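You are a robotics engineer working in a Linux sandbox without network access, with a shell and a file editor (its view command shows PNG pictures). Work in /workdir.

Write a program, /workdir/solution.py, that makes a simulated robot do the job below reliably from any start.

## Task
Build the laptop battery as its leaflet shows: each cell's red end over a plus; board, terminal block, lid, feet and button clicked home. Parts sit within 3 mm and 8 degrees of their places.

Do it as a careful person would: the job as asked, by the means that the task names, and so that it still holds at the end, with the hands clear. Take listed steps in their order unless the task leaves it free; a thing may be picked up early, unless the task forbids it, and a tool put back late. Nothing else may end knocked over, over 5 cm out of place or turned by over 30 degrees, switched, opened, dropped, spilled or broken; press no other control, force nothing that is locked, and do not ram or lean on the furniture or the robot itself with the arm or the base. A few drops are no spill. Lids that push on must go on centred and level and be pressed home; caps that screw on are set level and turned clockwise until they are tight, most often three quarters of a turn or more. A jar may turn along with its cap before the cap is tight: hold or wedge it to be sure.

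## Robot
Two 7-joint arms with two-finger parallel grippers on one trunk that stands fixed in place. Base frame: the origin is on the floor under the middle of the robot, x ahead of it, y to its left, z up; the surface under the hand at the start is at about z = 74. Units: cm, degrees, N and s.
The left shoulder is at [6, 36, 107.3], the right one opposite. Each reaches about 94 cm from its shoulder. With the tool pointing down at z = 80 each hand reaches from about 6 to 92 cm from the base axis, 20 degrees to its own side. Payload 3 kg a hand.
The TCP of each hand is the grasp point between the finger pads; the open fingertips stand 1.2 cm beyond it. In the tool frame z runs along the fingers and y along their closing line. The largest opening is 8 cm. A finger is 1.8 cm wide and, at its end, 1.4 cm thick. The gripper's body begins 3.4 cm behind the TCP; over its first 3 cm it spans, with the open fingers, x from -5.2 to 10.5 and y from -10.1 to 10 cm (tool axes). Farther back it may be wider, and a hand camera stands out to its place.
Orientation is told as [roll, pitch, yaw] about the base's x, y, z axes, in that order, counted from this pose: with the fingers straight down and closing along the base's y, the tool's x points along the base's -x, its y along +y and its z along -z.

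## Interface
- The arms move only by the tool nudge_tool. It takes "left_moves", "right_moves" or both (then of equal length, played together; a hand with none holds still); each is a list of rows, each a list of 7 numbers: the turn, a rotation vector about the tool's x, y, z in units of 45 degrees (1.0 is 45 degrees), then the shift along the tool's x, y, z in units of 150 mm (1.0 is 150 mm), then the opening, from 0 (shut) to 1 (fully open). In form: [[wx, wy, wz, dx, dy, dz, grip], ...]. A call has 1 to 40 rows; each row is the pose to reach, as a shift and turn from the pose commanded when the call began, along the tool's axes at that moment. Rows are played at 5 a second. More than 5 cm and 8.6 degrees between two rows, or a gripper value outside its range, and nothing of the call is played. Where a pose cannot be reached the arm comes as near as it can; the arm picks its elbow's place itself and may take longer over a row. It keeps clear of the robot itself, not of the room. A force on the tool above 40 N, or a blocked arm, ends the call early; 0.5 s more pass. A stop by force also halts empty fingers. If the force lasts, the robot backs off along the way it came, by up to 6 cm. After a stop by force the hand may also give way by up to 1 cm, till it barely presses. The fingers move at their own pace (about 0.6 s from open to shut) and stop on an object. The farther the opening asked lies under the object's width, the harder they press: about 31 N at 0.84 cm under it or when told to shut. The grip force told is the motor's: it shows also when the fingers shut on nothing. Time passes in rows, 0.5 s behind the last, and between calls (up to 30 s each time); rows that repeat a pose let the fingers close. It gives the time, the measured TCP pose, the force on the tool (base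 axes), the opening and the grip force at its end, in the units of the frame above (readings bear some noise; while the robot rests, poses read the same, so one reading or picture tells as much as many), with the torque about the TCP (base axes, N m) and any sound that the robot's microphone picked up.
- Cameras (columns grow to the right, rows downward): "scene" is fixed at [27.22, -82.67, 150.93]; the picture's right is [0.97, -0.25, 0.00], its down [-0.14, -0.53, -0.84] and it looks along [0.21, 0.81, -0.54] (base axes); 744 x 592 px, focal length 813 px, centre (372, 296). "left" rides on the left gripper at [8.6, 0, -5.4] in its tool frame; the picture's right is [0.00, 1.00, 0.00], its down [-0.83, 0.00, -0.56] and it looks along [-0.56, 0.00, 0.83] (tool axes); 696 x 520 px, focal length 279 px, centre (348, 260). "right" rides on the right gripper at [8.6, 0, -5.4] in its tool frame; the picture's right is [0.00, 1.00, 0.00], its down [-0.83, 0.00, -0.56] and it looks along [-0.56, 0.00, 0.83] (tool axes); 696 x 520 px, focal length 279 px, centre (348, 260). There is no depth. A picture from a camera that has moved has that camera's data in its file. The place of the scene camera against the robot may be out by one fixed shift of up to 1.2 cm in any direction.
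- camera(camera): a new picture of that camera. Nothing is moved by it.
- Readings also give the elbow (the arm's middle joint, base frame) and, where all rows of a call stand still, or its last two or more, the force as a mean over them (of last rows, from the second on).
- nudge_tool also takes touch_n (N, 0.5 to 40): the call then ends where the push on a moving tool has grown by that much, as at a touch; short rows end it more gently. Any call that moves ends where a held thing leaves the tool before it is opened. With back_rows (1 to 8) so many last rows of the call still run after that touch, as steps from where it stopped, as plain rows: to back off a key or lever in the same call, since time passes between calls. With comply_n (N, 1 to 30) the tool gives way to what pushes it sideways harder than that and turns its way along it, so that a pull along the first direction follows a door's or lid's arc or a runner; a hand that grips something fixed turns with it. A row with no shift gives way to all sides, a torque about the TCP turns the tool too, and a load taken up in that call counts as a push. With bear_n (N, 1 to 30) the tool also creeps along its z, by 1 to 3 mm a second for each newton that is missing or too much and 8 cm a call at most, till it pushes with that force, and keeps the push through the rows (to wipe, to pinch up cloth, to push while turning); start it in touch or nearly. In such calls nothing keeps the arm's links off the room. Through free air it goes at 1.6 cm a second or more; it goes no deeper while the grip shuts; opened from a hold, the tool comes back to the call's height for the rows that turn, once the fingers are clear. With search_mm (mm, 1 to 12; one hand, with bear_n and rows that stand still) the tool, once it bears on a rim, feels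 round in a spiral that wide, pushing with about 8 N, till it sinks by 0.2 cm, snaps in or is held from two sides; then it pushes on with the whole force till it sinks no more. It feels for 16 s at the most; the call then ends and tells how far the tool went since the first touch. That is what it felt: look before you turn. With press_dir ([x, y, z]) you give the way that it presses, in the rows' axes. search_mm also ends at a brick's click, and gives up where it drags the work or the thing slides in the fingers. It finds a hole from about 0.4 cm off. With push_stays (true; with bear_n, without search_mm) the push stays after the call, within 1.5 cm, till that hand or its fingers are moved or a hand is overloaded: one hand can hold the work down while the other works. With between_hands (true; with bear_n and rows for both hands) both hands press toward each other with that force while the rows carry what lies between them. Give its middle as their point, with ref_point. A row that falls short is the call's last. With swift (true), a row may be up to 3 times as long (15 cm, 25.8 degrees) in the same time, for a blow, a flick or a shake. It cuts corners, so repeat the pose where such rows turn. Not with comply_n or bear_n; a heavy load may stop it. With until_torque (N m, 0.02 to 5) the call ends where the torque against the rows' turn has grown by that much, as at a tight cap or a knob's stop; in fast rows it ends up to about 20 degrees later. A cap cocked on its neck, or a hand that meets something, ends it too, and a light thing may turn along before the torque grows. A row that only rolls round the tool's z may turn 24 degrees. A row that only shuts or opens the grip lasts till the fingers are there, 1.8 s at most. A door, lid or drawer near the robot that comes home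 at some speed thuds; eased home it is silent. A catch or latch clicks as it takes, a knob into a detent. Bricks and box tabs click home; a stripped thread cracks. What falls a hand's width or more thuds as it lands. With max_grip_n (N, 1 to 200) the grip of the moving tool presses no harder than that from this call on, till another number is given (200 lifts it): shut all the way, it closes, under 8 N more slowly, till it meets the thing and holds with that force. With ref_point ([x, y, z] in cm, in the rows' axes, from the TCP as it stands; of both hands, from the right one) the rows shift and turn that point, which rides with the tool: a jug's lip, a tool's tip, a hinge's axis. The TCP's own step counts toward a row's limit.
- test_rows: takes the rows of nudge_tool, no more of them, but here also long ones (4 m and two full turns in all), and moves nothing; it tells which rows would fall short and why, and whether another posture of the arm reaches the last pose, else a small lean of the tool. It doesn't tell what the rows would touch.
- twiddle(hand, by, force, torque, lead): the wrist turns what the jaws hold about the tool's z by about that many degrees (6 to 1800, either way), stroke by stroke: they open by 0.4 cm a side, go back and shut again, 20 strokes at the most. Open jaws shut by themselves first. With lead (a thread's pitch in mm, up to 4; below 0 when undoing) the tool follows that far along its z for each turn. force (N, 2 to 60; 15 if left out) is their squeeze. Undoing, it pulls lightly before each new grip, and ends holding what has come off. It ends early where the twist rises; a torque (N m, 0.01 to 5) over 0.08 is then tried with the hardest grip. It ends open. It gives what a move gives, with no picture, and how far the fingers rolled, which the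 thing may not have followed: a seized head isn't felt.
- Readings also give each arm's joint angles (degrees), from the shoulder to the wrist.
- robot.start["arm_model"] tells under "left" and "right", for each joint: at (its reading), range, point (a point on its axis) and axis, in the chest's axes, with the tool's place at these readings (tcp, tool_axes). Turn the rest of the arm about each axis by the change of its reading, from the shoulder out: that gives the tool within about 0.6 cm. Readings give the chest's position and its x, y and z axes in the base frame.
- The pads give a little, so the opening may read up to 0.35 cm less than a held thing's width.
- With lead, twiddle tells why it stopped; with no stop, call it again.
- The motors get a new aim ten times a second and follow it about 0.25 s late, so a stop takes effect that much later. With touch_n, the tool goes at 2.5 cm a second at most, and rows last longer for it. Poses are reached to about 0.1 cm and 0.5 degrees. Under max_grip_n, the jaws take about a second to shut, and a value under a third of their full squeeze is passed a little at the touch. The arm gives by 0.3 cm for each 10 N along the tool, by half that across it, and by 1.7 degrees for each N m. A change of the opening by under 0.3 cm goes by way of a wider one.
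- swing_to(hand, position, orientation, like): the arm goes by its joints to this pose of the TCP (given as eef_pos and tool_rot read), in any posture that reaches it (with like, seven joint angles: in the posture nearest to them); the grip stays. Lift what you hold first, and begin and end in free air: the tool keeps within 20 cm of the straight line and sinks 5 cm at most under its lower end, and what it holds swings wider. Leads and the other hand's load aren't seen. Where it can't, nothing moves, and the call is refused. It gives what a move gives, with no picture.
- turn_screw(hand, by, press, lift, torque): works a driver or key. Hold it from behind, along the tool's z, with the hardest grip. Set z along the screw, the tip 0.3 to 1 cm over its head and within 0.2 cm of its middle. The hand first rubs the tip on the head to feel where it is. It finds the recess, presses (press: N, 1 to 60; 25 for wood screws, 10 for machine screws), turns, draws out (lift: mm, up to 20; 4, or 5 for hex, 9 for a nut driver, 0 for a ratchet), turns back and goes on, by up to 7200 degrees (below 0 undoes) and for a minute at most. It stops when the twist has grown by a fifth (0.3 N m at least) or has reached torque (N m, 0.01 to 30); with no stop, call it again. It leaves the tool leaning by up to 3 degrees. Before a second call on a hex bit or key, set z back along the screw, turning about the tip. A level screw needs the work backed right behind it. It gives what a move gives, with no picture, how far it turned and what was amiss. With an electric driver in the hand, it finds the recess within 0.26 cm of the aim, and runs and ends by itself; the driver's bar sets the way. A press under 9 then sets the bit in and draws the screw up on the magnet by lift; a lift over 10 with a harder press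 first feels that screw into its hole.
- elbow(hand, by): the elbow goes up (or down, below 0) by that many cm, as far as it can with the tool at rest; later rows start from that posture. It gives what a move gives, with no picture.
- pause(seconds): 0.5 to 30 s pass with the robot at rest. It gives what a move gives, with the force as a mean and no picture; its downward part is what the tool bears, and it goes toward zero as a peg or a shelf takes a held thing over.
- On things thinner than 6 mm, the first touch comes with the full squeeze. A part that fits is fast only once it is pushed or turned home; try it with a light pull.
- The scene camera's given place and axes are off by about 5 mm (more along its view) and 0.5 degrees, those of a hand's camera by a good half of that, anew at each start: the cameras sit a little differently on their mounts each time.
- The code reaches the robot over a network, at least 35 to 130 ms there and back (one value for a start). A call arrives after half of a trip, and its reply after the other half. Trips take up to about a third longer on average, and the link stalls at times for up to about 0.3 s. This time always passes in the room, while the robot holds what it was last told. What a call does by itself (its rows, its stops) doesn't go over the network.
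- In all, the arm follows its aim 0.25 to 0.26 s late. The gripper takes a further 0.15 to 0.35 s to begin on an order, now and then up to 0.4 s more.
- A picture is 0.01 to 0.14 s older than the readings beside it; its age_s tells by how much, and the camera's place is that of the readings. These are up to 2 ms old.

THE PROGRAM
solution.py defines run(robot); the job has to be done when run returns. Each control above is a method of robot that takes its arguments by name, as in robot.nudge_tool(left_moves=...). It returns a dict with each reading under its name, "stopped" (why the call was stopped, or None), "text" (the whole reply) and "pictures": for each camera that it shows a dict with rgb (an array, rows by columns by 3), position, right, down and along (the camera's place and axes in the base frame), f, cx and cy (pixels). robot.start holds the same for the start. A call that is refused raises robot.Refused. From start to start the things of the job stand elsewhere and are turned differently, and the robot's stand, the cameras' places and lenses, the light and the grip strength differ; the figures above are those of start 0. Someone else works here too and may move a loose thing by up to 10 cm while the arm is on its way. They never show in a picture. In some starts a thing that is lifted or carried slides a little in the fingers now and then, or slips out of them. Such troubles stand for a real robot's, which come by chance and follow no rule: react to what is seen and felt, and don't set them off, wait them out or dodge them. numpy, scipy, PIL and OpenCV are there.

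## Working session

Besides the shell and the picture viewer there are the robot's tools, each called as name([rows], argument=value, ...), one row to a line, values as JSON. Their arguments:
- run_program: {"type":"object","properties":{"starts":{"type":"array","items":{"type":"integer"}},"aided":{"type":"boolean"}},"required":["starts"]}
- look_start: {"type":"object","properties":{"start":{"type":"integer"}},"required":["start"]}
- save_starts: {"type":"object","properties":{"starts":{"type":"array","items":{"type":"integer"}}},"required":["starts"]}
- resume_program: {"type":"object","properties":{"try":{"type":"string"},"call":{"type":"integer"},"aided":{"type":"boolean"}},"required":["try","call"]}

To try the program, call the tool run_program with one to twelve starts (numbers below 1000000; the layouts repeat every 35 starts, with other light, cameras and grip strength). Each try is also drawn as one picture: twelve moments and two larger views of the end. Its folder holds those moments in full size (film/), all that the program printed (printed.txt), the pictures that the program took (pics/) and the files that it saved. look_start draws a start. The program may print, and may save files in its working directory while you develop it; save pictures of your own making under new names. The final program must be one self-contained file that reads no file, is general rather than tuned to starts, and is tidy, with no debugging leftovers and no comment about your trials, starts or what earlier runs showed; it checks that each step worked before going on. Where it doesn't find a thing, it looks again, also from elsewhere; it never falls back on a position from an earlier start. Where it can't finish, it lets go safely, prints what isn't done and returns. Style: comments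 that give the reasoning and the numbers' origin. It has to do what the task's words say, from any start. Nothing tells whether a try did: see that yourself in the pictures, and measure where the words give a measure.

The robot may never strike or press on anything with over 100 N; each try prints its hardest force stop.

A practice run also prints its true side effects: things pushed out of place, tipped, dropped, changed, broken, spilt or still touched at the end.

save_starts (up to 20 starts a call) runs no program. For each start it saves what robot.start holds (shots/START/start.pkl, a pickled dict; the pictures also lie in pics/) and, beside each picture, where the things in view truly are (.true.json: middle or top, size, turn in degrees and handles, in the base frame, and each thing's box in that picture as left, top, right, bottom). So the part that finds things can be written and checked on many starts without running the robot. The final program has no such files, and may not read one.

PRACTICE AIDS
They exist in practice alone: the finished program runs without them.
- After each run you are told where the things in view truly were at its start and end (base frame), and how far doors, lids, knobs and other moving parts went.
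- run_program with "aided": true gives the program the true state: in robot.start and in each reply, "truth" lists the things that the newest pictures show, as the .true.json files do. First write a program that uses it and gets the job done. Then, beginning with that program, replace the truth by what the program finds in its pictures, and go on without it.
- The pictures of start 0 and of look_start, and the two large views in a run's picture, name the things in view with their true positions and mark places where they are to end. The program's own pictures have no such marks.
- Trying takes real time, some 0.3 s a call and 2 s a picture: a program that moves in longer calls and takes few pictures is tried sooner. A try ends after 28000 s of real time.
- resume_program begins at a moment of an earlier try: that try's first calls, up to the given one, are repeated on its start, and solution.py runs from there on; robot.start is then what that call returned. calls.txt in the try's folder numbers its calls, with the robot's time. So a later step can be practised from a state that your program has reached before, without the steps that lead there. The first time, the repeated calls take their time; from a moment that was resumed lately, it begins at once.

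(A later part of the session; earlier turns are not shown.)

```bash
cd /workdir && grep -n 'PLAN foot' runs/011_start0/log.txt | head -1; awk '/PLAN lid/{f=1} f' runs/011_start0/log.txt | grep -v truth | cut -c1-220 | head -110
```

```text
468:PLAN foot True 0.04 [ 5.324e+01 -5.140e+00  7.548e+01 -1.000e-02  0.000e+00  0.000e+00
PLAN lid True 0.01 [ 76.67  17.39  75.5    0.12  -0.11   0.   -88.58] 5.8
  . 306 t456  [76.82, 17.36, 80.16] [0.1, 0.4, -88.5] F [0.6, -0.5, -0.3] w 7.24 q [6, 53, 11, 78, -12, 50, -67] e 31  
  . 307 pic 66
  . 308 t458  [76.68, 17.44, 77.05] [0.2, 0.4, -88.5] F [-0.5, -0.6, 0.4] w 7.24 q [7, 56, 11, 78, -13, 47, -67] e 31  
  . 309 t459  [76.68, 17.45, 77.04] [0.0, -0.1, -88.5] F [-0.2, 0.5, 0.3] w 7.24 q [6, 56, 11, 78, -13, 47, -67] e 31  
  . 310 t460  [76.64, 17.33, 77.05] [0.0, -0.1, -88.5] F [0.6, 0.0, -0.3] w 7.24 q [6, 56, 11, 78, -13, 47, -67] e 31  
  . 311 t461  [76.68, 17.46, 77.06] [0.0, -0.1, -88.5] F [-0.5, -0.1, -0.1] w 7.24 q [6, 56, 11, 78, -13, 47, -67] e 31  
  . 312 t462  [76.68, 17.38, 77.01] [0.2, 0.4, -88.5] F [-0.1, 0.8, 0.5] w 7.24 q [7, 56, 11, 78, -13, 47, -67] e 31  
  . 313 t463  [76.69, 17.42, 77.02] [0.0, -0.1, -88.5] F [-0.1, 0.5, 0.4] w 7.24 q [6, 57, 11, 78, -13, 47, -67] e 31  
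  . 314 t465 {'touch_n': 4.0} [76.66, 17.43, 75.54] [0.0, -0.1, -88.5] F [-0.3, 0.5, -1.0] w 7.24 q [6, 58, 11, 77, -13, 46, -67] e 31  
  . 315 t467  [76.65, 17.42, 75.53] [0.0, -0.1, -88.5] F [0.1, 0.5, 0.7] w 5.76 q [6, 58, 11, 77, -13, 46, -67] e 31  
  . 316 t468  [76.65, 17.43, 80.34] [-0.1, -0.1, -88.5] F [0.4, -0.6, -1.5] w 5.76 q [6, 53, 12, 79, -12, 49, -68] e 31  
  . 317 t470  [63.69, 20.51, 80.57] [0.1, 0.1, -90.1] F [0.6, 0.9, 0.3] w 5.76 q [2, 33, 13, 116, -13, 32, -66] e 33  
  . 318 pic 67
HELD lid [ 0.02  0.01 -0.01  0.06  0.13 -0.04] 0.81
HOST [ 0.  0.  0.  0.  0. -0.] 0.0
  . 319 t471  [63.68, 20.5, 79.19] [0.1, 0.1, -90.1] F [0.8, 0.3, -0.5] w 5.76 q [2, 35, 12, 116, -14, 31, -66] e 33  
  . 320 t474 {'touch_n': 4.0} [63.71, 20.45, 77.64] [0.1, 0.0, -90.1] F [-0.7, 0.5, -0.1] w 5.76 q [2, 37, 12, 115, -14, 30, -65] e 33 in row 13 (left hand): the force on the tool changed by as much as was asked; the com
LOWERED lid 0.17 drop 0.0
  . 321 t476 {'bear_n': 28.0} [63.78, 20.46, 77.51] [0.1, 0.0, -90.1] F [-8.2, 3.5, 27.0] w 5.76 q [2, 37, 12, 115, -15, 30, -65] e 33  {'heard': 'snap'}
PRESSED 0.04 ['snap']
  . 322 t479  [63.75, 20.47, 77.52] [0.1, 0.0, -90.1] F [-0.2, -0.6, -0.3] w 6.17 q [2, 37, 12, 115, -15, 30, -65] e 33  
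  . 323 t480  [63.73, 20.57, 78.86] [0.1, 0.0, -90.1] F [-0.1, -0.5, 0.8] w 6.17 q [2, 35, 13, 115, -14, 31, -66] e 34  
  . 324 t481  [63.72, 20.56, 78.85] [0.1, 0.0, -90.1] F [1.4, 0.5, 0.1] w 6.17 q [2, 35, 12, 115, -14, 31, -66] e 33  
  . 325 pic 68
SEATED lid [-0.03  0.03  0.07  0.21 -0.   -0.1 ] 0.9 0.87 ['snap']
PLAN foot True 0.04 [ 5.324e+01 -5.140e+00  7.548e+01 -1.000e-02  0.000e+00  0.000e+00
 -9.002e+01] 1.6
  . 326 t484  [53.16, -5.24, 80.26] [0.1, 0.0, -90.1] F [0.3, -0.2, 0.3] w 2.97 q [26, 38, 15, 109, -16, 36, -38] e 23  
  . 327 pic 69
  . 328 t486  [53.16, -5.27, 76.62] [-0.5, -0.4, -90.1] F [0.4, 0.6, -0.4] w 2.97 q [26, 42, 15, 107, -17, 33, -38] e 22  
  . 329 t486  [53.16, -5.26, 76.63] [-0.5, -0.4, -90.1] F [0.0, 0.3, 0.3] w 2.97 q [26, 42, 15, 107, -17, 33, -38] e 22  
  . 330 t488  [53.3, -5.18, 76.62] [-0.5, -0.4, -90.1] F [0.5, -0.2, -0.2] w 2.97 q [26, 42, 15, 107, -17, 33, -38] e 22  
  . 331 t488  [53.26, -5.2, 76.71] [0.0, -0.5, -90.1] F [-0.2, -0.4, -0.4] w 2.97 q [27, 42, 14, 108, -17, 32, -38] e 22  
  . 332 t491 {'touch_n': 4.0} [53.15, -5.16, 75.38] [-0.1, -0.5, -90.1] F [-0.3, -0.4, -0.1] w 2.97 q [27, 44, 14, 107, -18, 31, -38] e 22  
  . 333 t492  [53.15, -5.17, 75.39] [-0.1, -0.5, -90.1] F [-0.2, 0.7, 0.3] w 1.5 q [27, 44, 14, 107, -18, 31, -38] e 22  
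  . 334 t494  [53.21, -5.17, 80.42] [-0.1, -0.5, -90.1] F [-0.1, 0.4, -0.1] w 1.5 q [25, 37, 16, 109, -16, 35, -39] e 23  
  . 335 t496  [63.62, 31.36, 80.4] [-0.2, 0.0, -74.6] F [1.0, 0.2, -0.6] w 1.5 q [-6, 31, 10, 120, -10, 30, -63] e 37  
  . 336 pic 70
HELD foot [-0.01 -0.    0.01 -0.12  1.04  0.  ] 0.44
HOST [ 0.01  0.05  0.01  0.    0.   -0.01] 0.64
  . 337 t498  [63.71, 31.24, 79.59] [0.3, 0.8, -75.2] F [0.4, 0.5, -0.8] w 1.5 q [-5, 32, 9, 120, -12, 29, -62] e 37  
  . 338 t498  [63.74, 31.22, 79.45] [-0.1, 1.1, -75.1] F [0.0, -0.3, -0.5] w 1.5 q [-5, 32, 9, 119, -12, 30, -62] e 37  
  . 339 t501 {'touch_n': 4.0} [63.72, 31.23, 78.7] [0.1, 1.0, -75.2] F [1.6, -0.2, -2.9] w 1.49 q [-5, 33, 9, 119, -12, 29, -62] e 37 in row 7 (left hand): the force on the tool changed by as much as was asked; the comma
LOWERED foot 0.04 drop 0.0
  . 340 t503 {'bear_n': 28.0} [63.8, 31.24, 78.52] [0.5, 0.9, -75.2] F [-8.3, -0.1, 28.0] w 1.46 q [-5, 33, 9, 119, -12, 28, -62] e 37  
PRESSED -0.14 ['snap']
  . 341 t505  [63.79, 31.24, 78.55] [0.5, 0.9, -75.2] F [-0.5, -0.1, 0.0] w 1.87 q [-5, 33, 9, 119, -12, 28, -61] e 37  
  . 342 t506  [63.63, 31.26, 78.73] [0.1, 1.1, -74.7] F [0.8, -0.2, 0.0] w 1.87 q [-5, 33, 9, 120, -12, 29, -61] e 37  
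PRINT foot: the hand did not arrive (out of reach)
  . 343 t507  [63.71, 31.24, 80.19] [0.1, 1.1, -74.7] F [-0.1, -0.1, -0.4] w 1.88 q [-5, 31, 9, 120, -12, 30, -61] e 37  
PLAN foot True 0.21 [ 7.038e+01  2.167e+01  7.547e+01 -0.000e+00 -1.000e-02  0.000e+00
 -1.502e+01] 1.6
  . 344 t510  [70.26, 21.59, 80.27] [-0.1, -0.1, -15.2] F [-0.6, 0.4, 0.1] w 2.96 q [13, 40, 0, 101, 0, 38, -3] e 30  
  . 345 pic 71
  . 346 t511  [70.28, 21.71, 76.72] [-0.1, -0.1, -15.2] F [0.3, 0.3, 0.4] w 2.96 q [13, 45, 0, 100, 0, 35, -3] e 30  
  . 347 t512  [70.33, 21.65, 76.59] [0.4, -0.1, -15.2] F [-0.6, 0.6, 0.0] w 2.96 q [13, 45, 0, 100, 0, 35, -2] e 30  
  . 348 t514 {'touch_n': 4.0} [70.36, 21.65, 75.48] [0.4, -0.1, -15.2] F [0.1, -0.4, 0.7] w 2.96 q [13, 46, 0, 99, 0, 34, -2] e 30  
  . 349 t516  [70.36, 21.65, 75.49] [0.4, -0.6, -15.2] F [0.6, -0.3, -0.4] w 1.49 q [13, 46, 0, 100, 0, 34, -2] e 30  
  . 350 t517  [70.4, 21.63, 80.51] [0.4, -0.6, -15.2] F [0.0, -0.1, 0.0] w 1.49 q [13, 40, 0, 102, 0, 38, -2] e 30  
  . 351 t519  [63.7, 31.24, 80.46] [-0.2, -0.5, -29.8] F [-0.3, -0.2, -0.2] w 1.49 q [2, 30, 2, 121, -2, 29, -24] e 35  
  . 352 pic 72
HELD foot [ 0.03  0.    0.01 -0.04  0.38  0.  ] 0.44
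HOST [-0.01 -0.02  0.05  0.    0.   -0.04] 0.69
  . 353 t520  [63.68, 31.24, 79.77] [-0.3, 0.0, -30.3] F [-1.1, 0.3, 1.9] w 1.49 q [2, 31, 2, 120, -2, 29, -24] e 35  
  . 354 t521  [63.72, 31.22, 79.77] [0.1, 0.2, -29.8] F [-2.3, 0.1, 3.2] w 1.49 q [3, 31, 2, 120, -2, 29, -23] e 35  
  . 355 t522  [63.71, 31.23, 79.76] [0.1, -0.3, -30.3] F [-2.0, -1.2, 5.3] w 1.49 q [2, 31, 2, 120, -2, 28, -24] e 35  
  . 356 t523  [63.71, 31.24, 79.76] [0.1, -0.3, -30.3] F [-1.7, -1.3, 4.7] w 1.49 q [2, 31, 2, 120, -2, 28, -24] e 35  
  . 357 t524  [63.73, 31.23, 79.76] [0.0, 0.1, -29.8] F [-3.7, -0.5, 7.0] w 1.49 q [3, 31, 2, 120, -2, 29, -24] e 35  
  . 358 t525  [63.73, 31.23, 79.76] [0.0, 0.1, -29.8] F [-4.2, -0.9, 6.9] w 1.49 q [3, 31, 2, 120, -2, 29, -24] e 35  
  . 359 t526 {'touch_n': 4.0} [63.72, 31.23, 79.78] [0.0, 0.2, -29.8] F [-0.8, 0.1, 1.0] w 1.49 q [3, 31, 2, 120, -2, 29, -24] e 34 in row 3 (left hand): the force on the tool changed by as much as was asked; the command
LOWERED foot 0.96 drop 0.0
  . 360 t543 {'bear_n': 28.0, 'search_mm': 3} [63.57, 31.3, 79.75] [0.2, -0.2, -29.9] F [6.2, 1.4, 6.2] w 1.49 q [2, 31, 2, 121, -2, 28, -23] e 35  {'the left tool went since the first touch': [-0.17, 0.04, -0.02]}
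PRESSED 0.93 []
  . 361 t545  [63.56, 31.28, 79.76] [0.2, -0.2, -29.9] F [-0.1, -0.2, 1.1] w 1.89 q [2, 31, 2, 121, -3, 28, -23] e 35  
  . 362 t546  [63.29, 31.21, 79.81] [0.1, 0.2, -30.4] F [0.9, -0.3, 0.4] w 1.89 q [2, 31, 2, 121, -3, 29, -24] e 35  
  . 363 t547  [63.3, 31.23, 79.85] [0.1, 0.1, -30.2] F [-0.2, -0.1, 0.3] w 1.89 q [2, 30, 2, 121, -3, 29, -24] e 35  
  . 364 pic 73
SEATED foot [-0.05 -0.15  0.08  2.61  1.26  0.  ] 0.59 0.89 []
  . 365 t550  [52.05, -3.42, 90.99] [-0.1, 11.8, 0.0] F [0.1, 0.8, -0.6] w 7.96 q [31, 26, 9, 106, 4, 57, 36] e 24  
  . 366 pic 74
  . 367 t552  [66.99, -3.46, 90.89] [0.0, 11.9, 0.0] F [0.7, -0.8, -0.4] w 7.96 q [28, 50, 6, 66, 2, 75, 31] e 22  
  . 368 pic 75
  . 369 t554  [77.08, 6.2, 92.5] [-0.2, 0.1, 0.1] F [0.7, -0.1, -0.4] w 7.96 q [21, 51, 2, 62, -2, 67, 23] e 25  
  . 370 pic 76
  . 371 t555  [81.53, 14.36, 92.45] [-0.2, 0.1, 0.1] F [0.4, -0.3, -0.3] w 7.96 q [15, 56, 1, 53, -1, 71, 16] e 28  
  . 372 pic 77
  . 373 t557  [67.04, 13.3, 90.97] [0.3, 11.9, 0.1] F [-0.7, 0.2, 0.0] w 7.96 q [16, 34, 4, 92, 2, 65, 19] e 29  
  . 374 pic 78
  . 375 t559  [52.05, 13.44, 90.88] [0.2, 11.9, 0.2] F [1.2, 0.3, 0.3] w 7.96 q [18, 13, 6, 126, 4, 52, 22] e 31  
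  . 376 pic 79
  . 377 t561  [52.04, 30.19, 90.8] [-0.2, 12.1, -0.1] F [-1.0, -1.0, 0.7] w 7.96 q [8, 6, -1, 135, 2, 50, 5] e 34  
  . 378 pic 80
  . 379 t563  [67.17, 30.11, 90.9] [-0.2, 12.1, -0.1] F [0.3, 0.3, 0.3] w 7.96 q [7, 28, -2, 101, 2, 62, 4] e 33  
  . 380 pic 81
  . 381 t565  [84.38, 30.1, 92.54] [0.2, 0.1, -0.2] F [0.3, -0.2, 0.0] w 7.96 q [5, 56, -2, 53, 2, 71, 4] e 33  
  . 382 pic 82
  . 383 t567  [84.21, 46.81, 92.58] [0.2, 0.1, -0.2] F [0.8, -0.1, 0.1] w 7.96 q [-6, 58, -3, 50, 2, 72, -9] e 40  
  . 384 pic 83
  . 385 t569  [67.02, 46.99, 90.88] [-0.1, 12.0, 0.2] F [-0.4, -0.4, -0.4] w 7.96 q [-6, 29, -4, 100, 0, 63, -10] e 39  
  . 386 pic 84
  . 387 t571  [51.92, 46.85, 90.82] [-0.1, 12.0, 0.2] F [-0.4, -0.1, -0.2] w 7.96 q [-6, 8, -6, 134, -2, 51, -11] e 38  
  . 388 pic 85
PLAN foot True 0.25 [ 62.1   28.52  79.   -11.13 -12.13   0.   -75.02] 1.6
  . 389 t590  [62.11, 28.43, 81.18] [8.9, -13.7, -76.2] F [-0.7, 0.3, 0.1] w 2.99 q [-12, 28, 19, 132, 10, 9, -81] e 38  
  . 390 pic 86
  . 391 t591  [62.03, 28.43, 80.17] [10.5, -12.9, -76.1] F [0.3, 0.4, 0.4] w 2.99 q [-9, 29, 16, 132, 9, 6, -80] e 37  
  . 392 t593 {'touch_n': 4.0} [62.04, 28.42, 78.98] [10.5, -12.9, -76.1] F [0.4, 0.5, -0.4] w 2.99 q [-9, 31, 16, 132, 9, 5, -80] e 37  
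  . 393 t594  [62.05, 28.47, 78.99] [10.5, -12.9, -76.1] F [-0.5, 0.5, -0.1] w 1.51 q [-9, 31, 16, 132, 9, 5, -80] e 37  
  . 394 t595  [61.98, 28.54, 81.29] [10.5, -12.9, -76.0] F [-0.4, -0.4, -0.2] w 1.51 q [-8, 27, 16, 132, 13, 7, -82] e 37  
```

```bash
cd /workdir && awk '/PLAN contact/{f=1} f' runs/011_start0/log.txt | grep -v truth | cut -c1-220 | head -50; tail -2 runs/011_start0/log.txt; ls runs/011_start0
```

```text
PLAN contact plate True 0.07 [ 7.543e+01  3.734e+01  7.620e+01  6.000e-02 -0.000e+00  0.000e+00
 -1.317e+01] 0.48
  . 42 t82  [75.3, 37.34, 80.13] [0.2, 0.2, -13.1] F [-0.1, -0.4, 0.2] w 1.86 q [0, 46, -2, 91, 1, 43, -15] e 36  
  . 43 pic 20
  . 44 t83  [75.41, 37.38, 77.56] [-0.8, -0.2, -13.1] F [0.2, -0.1, -0.2] w 1.86 q [-1, 49, -1, 90, 2, 41, -16] e 36  
  . 45 t85 {'touch_n': 4.0} [75.32, 37.32, 76.21] [-0.8, -0.2, -13.1] F [-0.8, 0.3, -0.1] w 1.86 q [-1, 50, -1, 90, 2, 40, -16] e 36  
  . 46 t87  [75.32, 37.31, 76.24] [-0.3, -0.3, -13.1] F [-0.1, -0.2, 0.4] w 0.39 q [0, 50, -1, 90, 2, 40, -15] e 36  
  . 47 t88  [75.39, 37.32, 81.27] [-0.3, -0.2, -13.1] F [0.3, -0.4, 0.4] w 0.39 q [0, 45, -1, 92, 2, 44, -15] e 36  
  . 48 t90  [63.65, 33.54, 81.26] [-0.1, 0.0, -0.2] F [1.0, 0.2, -0.9] w 0.39 q [6, 29, -3, 121, 3, 30, 0] e 34  
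  . 49 pic 21
HELD contact plate [-0.    0.01  0.07 -0.1  -1.03 -0.  ] 0.48
HOST [-0.01 -0.    0.01  0.    0.    0.  ] 0.81
  . 50 t91  [63.64, 33.52, 78.36] [0.1, -1.3, -0.2] F [-0.4, 0.2, -0.1] w 0.39 q [6, 32, -3, 121, 4, 25, 0] e 34  
  . 51 t93 {'touch_n': 4.0} [63.71, 33.54, 78.04] [0.1, -1.2, -0.2] F [0.3, -0.6, 0.2] w 0.39 q [6, 33, -3, 121, 4, 25, 0] e 34 in row 5 (left hand): the force on the tool changed by as much as was asked; the commanded p
LOWERED contact plate 0.77 drop 0.0
  . 52 t95 {'bear_n': 8, 'search_mm': 3} [63.71, 33.52, 77.32] [0.2, -0.9, -0.2] F [-0.2, -0.6, 1.0] w 0.39 q [6, 34, -3, 120, 4, 25, 0] e 34 in row 8 (left hand): it sank and bears again, or is held from two sides; the 
PRESSED 0.05 []
  . 53 t96  [63.71, 33.52, 77.32] [0.2, -0.9, -0.2] F [0.3, 0.6, -0.2] w 0.81 q [6, 34, -3, 120, 4, 25, 0] e 34  
  . 54 t98  [63.79, 33.51, 80.15] [0.2, -0.9, -0.2] F [-1.0, 0.8, -1.3] w 0.81 q [6, 30, -3, 121, 3, 28, 0] e 34  
  . 55 t99  [63.8, 33.5, 80.17] [0.2, -0.9, -0.2] F [-0.4, -0.1, -0.1] w 0.81 q [6, 30, -3, 121, 3, 28, 0] e 34  
  . 56 pic 22
SEATED contact plate [-0.01  0.19  0.25  0.98  0.66 -0.2 ] 0.59 0.93 []
PLAN contact plate True 0.14 [ 5.425e+01  8.470e+00  7.617e+01  3.000e-02 -3.000e-02  0.000e+00
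 -2.542e+01] 0.48
  . 57 t101  [54.14, 8.49, 80.21] [0.0, 0.0, -25.4] F [0.0, -0.5, -0.4] w 1.92 q [25, 28, 4, 126, -4, 27, 8] e 26  
  . 58 pic 23
  . 59 t102  [54.27, 8.49, 77.51] [-0.4, -0.5, -25.4] F [-0.6, 0.2, -0.1] w 1.92 q [25, 32, 4, 125, -5, 23, 7] e 25  
  . 60 t105 {'touch_n': 4.0} [54.27, 8.5, 76.17] [-0.4, -0.5, -25.4] F [0.0, 0.3, 0.5] w 1.92 q [25, 34, 4, 124, -5, 22, 8] e 25  
  . 61 t106  [54.27, 8.5, 76.18] [-0.4, -0.5, -25.4] F [-0.6, -0.7, 1.3] w 0.43 q [25, 34, 4, 124, -5, 22, 8] e 25  
  . 62 t108  [54.22, 8.48, 81.18] [-0.4, -0.5, -25.4] F [1.1, 0.2, -0.5] w 0.43 q [24, 26, 5, 126, -4, 27, 7] e 27  
  . 63 t110  [63.67, 26.36, 81.18] [-0.2, 0.1, 0.1] F [-0.6, 0.3, -0.6] w 0.43 q [12, 30, -2, 119, 2, 31, 8] e 32  
  . 64 pic 24
HELD contact plate [-0.04  0.02  0.09 -0.01 -0.74 -0.24] 0.48
HOST [0.02 0.02 0.01 0.   0.   0.  ] 0.77
  . 65 t111  [63.78, 26.33, 78.36] [-0.1, -0.6, 0.4] F [-0.3, -0.3, 0.5] w 0.43 q [12, 34, -2, 119, 2, 27, 8] e 31  
  . 66 t113 {'touch_n': 4.0} [63.8, 26.31, 77.98] [-0.1, -0.6, 0.4] F [-0.4, -0.4, -0.1] w 0.43 q [12, 34, -2, 118, 2, 27, 8] e 32 in row 4 (left hand): the force on the tool changed by as much as was asked; the commande
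LOWERED contact plate 0.76 drop 0.0
  . 67 t126 {'bear_n': 8, 'search_mm': 3} [63.59, 26.25, 77.28] [0.2, -1.0, -0.2] F [0.1, 0.7, 0.3] w 0.43 q [12, 35, -2, 119, 2, 26, 8] e 31 in row 8 (left hand): it sank and bears again, or is held from two sides; the 
PRESSED 0.06 []
  . 68 t127  [63.58, 26.25, 77.28] [0.2, -1.0, -0.2] F [0.1, -0.2, -0.3] w 0.82 q [12, 35, -2, 119, 2, 26, 8] e 31  
  . 69 t128  [63.55, 26.16, 80.14] [0.2, -1.0, -0.2] F [0.0, 0.0, 0.1] w 0.82 q [12, 31, -2, 120, 2, 28, 8] e 31  
  . 70 t130  [63.56, 26.16, 80.14] [0.2, -1.0, -0.2] F [-0.6, 0.1, 0.3] w 0.82 q [12, 31, -2, 120, 2, 28, 8] e 31  
  . 71 pic 25
SEATED contact plate [-0.04  0.24  0.17  2.36  0.06  0.07] 0.51 0.92 []
PLAN contact plate True 0.24 [ 5.591e+01  3.708e+01  7.617e+01  1.000e-02 -2.000e-02  0.000e+00
  4.395e+01] 0.48
  . 72 t132  [55.91, 37.08, 80.26] [0.0, -0.1, 44.0] F [0.2, 0.5, -0.1] w 1.9 q [12, 22, -12, 137, 12, 22, 34] e 33  
  . 73 pic 26
  . 74 t133  [55.9, 37.14, 77.58] [0.0, -0.1, 44.0] F [0.7, 0.3, 0.0] w 1.9 q [11, 26, -10, 136, 14, 19, 33] e 34  
  . 75 t136 {'touch_n': 4.0} [55.93, 37.1, 76.19] [0.0, -0.1, 43.4] F [-0.5, 0.3, 0.0] w 1.9 q [10, 29, -9, 135, 14, 17, 32] e 33  
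  . 435 t664  [57.76, 20.57, 93.94] [0.1, 0.0, 0.1] F [0.2, -0.8, 0.3] w 1.43 q [40, 10, -24, 128, 6, 43, 13] e 30  
REAL 882 cpu 66
cal.npz
calls.txt
film
film.png
log.txt
pics
printed.txt
solution.py
views.jsonl
```

```bash
cd /workdir && awk '/PLAN foot True 0.25/{f=1} f' runs/011_start0/log.txt | cut -c1-250 | head -90; sed -n 338,345p runs/011_start0/calls.txt | cut -c1-400
```

```text
PLAN foot True 0.25 [ 62.1   28.52  79.   -11.13 -12.13   0.   -75.02] 1.6
  . 389 t590  [62.11, 28.43, 81.18] [8.9, -13.7, -76.2] F [-0.7, 0.3, 0.1] w 2.99 q [-12, 28, 19, 132, 10, 9, -81] e 38  
  . 390 pic 86
     truth battery cell [62.  29.8 76. ] uvz [-9.26 -1.71  2.04] yaw -90.0 tilt 1 tool [ 2.54 -0.51  4.69] held 
     truth battery foot [62.3 28.3 77.9] uvz [-7.76 -1.41  3.94] yaw 106.0 tilt 164 tool [ 0.61 -0.35  3.21] held 
  . 391 t591  [62.03, 28.43, 80.17] [10.5, -12.9, -76.1] F [0.3, 0.4, 0.4] w 2.99 q [-9, 29, 16, 132, 9, 6, -80] e 37  
  . 392 t593 {'touch_n': 4.0} [62.04, 28.42, 78.98] [10.5, -12.9, -76.1] F [0.4, 0.5, -0.4] w 2.99 q [-9, 31, 16, 132, 9, 5, -80] e 37  
  . 393 t594  [62.05, 28.47, 78.99] [10.5, -12.9, -76.1] F [-0.5, 0.5, -0.1] w 1.51 q [-9, 31, 16, 132, 9, 5, -80] e 37  
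  . 394 t595  [61.98, 28.54, 81.29] [10.5, -12.9, -76.0] F [-0.4, -0.4, -0.2] w 1.51 q [-8, 27, 16, 132, 13, 7, -82] e 37  
  . 395 t597  [63.67, 11.95, 80.35] [0.0, -0.2, -59.8] F [0.1, 0.2, -0.1] w 1.51 q [26, 36, -3, 110, 4, 34, -40] e 26  
  . 396 pic 87
     truth contact plate [63.7 11.9 76. ] uvz [ 8.64 -0.01  2.04] yaw 90.0 tilt 0 tool [-0.04  0.    4.35] held [-0.    0.    1.04]
     truth protection board [63.7 10.1 76. ] uvz [ 1.044e+01 -1.000e-02  2.040e+00] yaw -90.0 tilt 0 tool [-1.6  -0.9   4.36] held [-0.    0.    1.04]
     truth battery foot [63.7 12.  79.3] uvz [ 8.54 -0.01  5.34] yaw 122.0 tilt 178 tool [0.03 0.05 1.05] held [-0.    0.    1.04]
HELD foot [ 0.04  0.01 -0.02 -0.03 -1.58 -0.  ] 0.65
HOST [ 0.02 -0.03 -0.01  0.    0.    0.05] 0.69
  . 397 t598  [63.72, 12.11, 79.6] [0.0, -1.6, -59.8] F [0.0, 0.3, -0.3] w 1.51 q [25, 36, -2, 111, 4, 32, -41] e 26  
  . 398 t599  [63.62, 12.13, 79.61] [0.0, -1.6, -60.4] F [-0.1, -0.7, -0.4] w 1.51 q [25, 36, -2, 111, 4, 32, -41] e 25  
  . 399 t600  [63.7, 12.02, 79.62] [0.0, -1.6, -59.8] F [-0.7, 0.3, 0.3] w 1.51 q [25, 36, -2, 111, 4, 32, -41] e 25  
  . 400 t601  [63.69, 12.01, 79.71] [0.0, -1.6, -59.8] F [0.4, -0.4, -0.2] w 1.51 q [25, 36, -2, 111, 4, 32, -41] e 26  
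  . 401 t602  [63.62, 12.03, 79.68] [0.4, -1.9, -60.4] F [1.1, -0.5, -0.6] w 1.51 q [25, 36, -2, 111, 4, 31, -41] e 26  
  . 402 t603  [63.64, 12.15, 79.68] [-0.3, -2.0, -59.8] F [-0.1, 0.8, -0.1] w 1.51 q [24, 36, -2, 111, 5, 32, -41] e 26  
  . 403 t605 {'touch_n': 4.0} [63.74, 12.09, 79.41] [-0.3, -2.0, -59.8] F [-0.3, -0.4, 0.4] w 1.51 q [24, 37, -2, 110, 5, 32, -41] e 26 in row 5 (left hand): the force on the tool changed by as much as was asked; the commanded p 
LOWERED foot 0.61 drop 0.0
  . 404 t622 {'bear_n': 28.0, 'search_mm': 3} [63.37, 12.02, 79.38] [0.2, -2.3, -61.3] F [0.5, -3.9, 8.2] w 1.51 q [23, 36, -1, 112, 3, 30, -41] e 26  {'the left tool went since the first touch': [-0.36, -0.06, 0.0]}
PRESSED 0.58 []
  . 405 t624  [63.37, 12.06, 79.4] [0.2, -2.2, -61.3] F [-0.6, 0.0, 0.0] w 2.0 q [23, 36, -1, 112, 3, 30, -41] e 26  
  . 406 t625  [63.25, 12.29, 79.76] [-0.1, -1.9, -60.3] F [-0.1, 0.2, -0.3] w 2.0 q [23, 36, -1, 112, 3, 31, -40] e 26  
  . 407 t626  [63.25, 12.28, 79.74] [-0.1, -1.9, -60.3] F [-0.8, 0.2, -0.3] w 2.0 q [23, 36, -1, 112, 3, 31, -41] e 26  
  . 408 pic 88
     truth contact plate [63.7 11.9 76. ] uvz [ 8.64 -0.01  2.04] yaw 90.0 tilt 0 tool [-0.43  0.21  3.76] held 
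     truth protection board [63.7 10.2 76. ] uvz [ 1.034e+01 -1.000e-02  2.040e+00] yaw -90.0 tilt 0 tool [-1.9  -0.63  3.81] held 
     truth battery foot [63.1 12.2 78.1] uvz [ 8.34 -0.61  4.14] yaw 108.0 tilt 133 tool [ 0.06 -0.17  1.64] held 
SEATED foot [0.01 0.03 0.1  1.16 1.44 0.  ] 0.22 0.82 []
PLAN button True 0.42 [ 5.806e+01  1.770e+00  7.578e+01 -1.000e-02 -1.000e-02  0.000e+00
  6.370e+00] 1.0
  . 409 t629  [58.09, 1.7, 80.22] [0.1, 0.0, 6.5] F [-0.3, -0.3, 0.7] w 2.42 q [47, 37, -13, 110, 14, 35, 31] e 19  
  . 410 pic 89
  . 411 t630  [71.23, 2.73, 87.58] [0.3, 12.0, 6.6] F [-0.4, 0.1, 0.1] w 7.92 q [32, 54, -11, 63, 15, 74, 26] e 21  
  . 412 pic 90
  . 413 t632  [62.3, 7.84, 87.56] [0.1, 11.9, 6.5] F [0.6, 0.4, 0.8] w 7.92 q [37, 34, -14, 99, 16, 59, 22] e 23  
  . 414 pic 91
     truth terminal block [63.7  8.1 76.3] uvz [ 1.244e+01 -1.000e-02  2.340e+00] yaw -90.0 tilt 0 tool [-3.71  0.08 10.73] held 
  . 415 t634  [62.21, -2.69, 87.54] [-0.1, 12.1, 6.5] F [-0.8, 0.0, 0.3] w 7.92 q [41, 42, -10, 85, 16, 64, 31] e 19  
  . 416 pic 92
PLAN button True 0.23 [ 5.291e+01  6.690e+00  7.578e+01  2.000e-02  2.000e-02 -0.000e+00
  6.590e+00] 1.0
  . 417 t638  [52.98, 6.76, 80.28] [0.0, 0.2, 6.6] F [-0.3, 0.2, 0.7] w 2.37 q [46, 28, -13, 125, 13, 28, 29] e 22  
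  . 418 pic 93
     truth release button [52.9  6.7 74.6] uvz [ 13.84 -10.8    0.64] yaw -174.0 tilt 0 tool [ 0.07 -0.05  5.68] held 
  . 419 t639  [52.92, 6.67, 76.93] [0.0, -1.1, 6.6] F [0.7, 0.6, -1.2] w 2.37 q [45, 33, -12, 125, 14, 23, 29] e 20  
  . 420 t641 {'touch_n': 4.0} [52.95, 6.6, 75.69] [0.0, -1.1, 6.6] F [-0.4, -0.3, -0.8] w 2.37 q [45, 35, -11, 124, 15, 22, 28] e 20  
  . 421 t643  [52.95, 6.6, 75.69] [0.0, -1.1, 6.6] F [-0.3, 0.1, 0.5] w 0.94 q [45, 35, -11, 124, 15, 22, 28] e 20  
  . 422 t644  [52.96, 6.68, 80.63] [0.0, -1.1, 6.7] F [-0.2, -0.2, -0.4] w 0.94 q [48, 28, -15, 126, 14, 27, 29] e 21  
  . 423 t648  [63.72, 26.57, 80.77] [-0.2, -0.2, 89.8] F [-0.5, 0.4, -0.2] w 0.94 q [41, 36, -31, 118, 31, 35, 78] e 24  
  . 424 pic 94
     truth contact plate [63.6 26.3 76. ] uvz [-5.76 -0.11  2.04] yaw -88.0 tilt 0 tool [0.29 0.14 4.77] held [0.01 0.   1.08]
     truth release button [63.7 26.6 79.8] uvz [-6.06 -0.01  5.84] yaw -90.0 tilt 2 tool [-0.03  0.02  0.97] held [0.01 0.   1.08]
HELD button [-0.01  0.01  0.1  -0.06 -1.02  0.02] 0.58
HOST [-0.09 -0.01  0.    0.    0.   -0.12] 0.87
  . 425 t649  [63.66, 26.68, 79.51] [0.0, -1.2, 89.8] F [0.2, 0.4, 0.1] w 0.94 q [42, 38, -32, 117, 32, 34, 78] e 23  
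  . 426 t650  [63.66, 26.67, 79.51] [0.0, -1.1, 89.8] F [0.6, 0.7, 0.9] w 0.94 q [42, 38, -32, 117, 32, 34, 78] e 23  
  . 427 t651  [63.7, 26.77, 79.41] [0.0, -1.2, 89.8] F [-0.5, 0.0, -0.2] w 0.94 q [42, 38, -32, 117, 33, 34, 78] e 23  
  . 428 t652  [63.68, 26.72, 79.48] [0.0, -1.1, 89.8] F [0.1, 0.3, 0.4] w 0.94 q [42, 38, -32, 117, 33, 34, 78] e 23  
  . 429 t654 {'touch_n': 4.0} [63.67, 26.67, 78.93] [0.0, -1.1, 89.8] F [0.0, 0.0, 1.2] w 0.94 q [42, 38, -31, 117, 33, 34, 78] e 22 in row 6 (left hand): the force on the tool changed by as much as was asked; the commanded p {'heard': 'snap'}
LOWERED button 0.06 drop 0.0
  . 430 t656 {'bear_n': 28.0} [63.78, 26.67, 78.89] [0.1, -1.1, 89.7] F [-9.1, 0.7, 28.3] w 0.94 q [41, 39, -31, 116, 33, 34, 78] e 22  
PRESSED 0.02 ['snap']
  . 431 t658  [63.79, 26.68, 78.92] [0.1, -1.1, 89.7] F [-0.1, 0.5, -0.3] w 1.4 q [41, 38, -31, 117, 33, 34, 78] e 23  {'heard': 'pop'}
  . 432 t659  [63.73, 26.69, 78.9] [0.1, -1.0, 89.7] F [0.9, -0.5, 0.6] w 1.39 q [41, 38, -31, 117, 33, 34, 78] e 23  
  . 433 t660  [63.73, 26.68, 78.9] [0.0, -1.1, 89.7] F [0.7, -0.7, 1.2] w 1.39 q [41, 38, -31, 117, 33, 34, 78] e 23  
  . 434 pic 95
     truth contact plate [63.7 26.3 76. ] uvz [-5.76 -0.01  2.04] yaw -88.0 tilt 0 tool [0.44 0.03 2.89] held 
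     truth release button [63.8 26.7 77.9] uvz [-6.16  0.09  3.94] yaw -90.0 tilt 0 tool [-0.   -0.07  1.  ] held 
SEATED button [-0.12 -0.07  0.07  0.62 -1.46  0.59] 0.57 0.84 ['snap', 'pop']
  . 435 t664  [57.76, 20.57, 93.94] [0.1, 0.0, 0.1] F [0.2, -0.8, 0.3] w 1.43 q [40, 10, -24, 128, 6, 43, 13] e 30  
REAL 882 cpu 66
338 498.5 s nudge_tool
339 500.7 s nudge_tool
340 502.8 s nudge_tool
341 505.2 s nudge_tool
342 506.2 s nudge_tool
343 507.2 s nudge_tool
344 509.8 s nudge_tool
345 509.9 s camera
```

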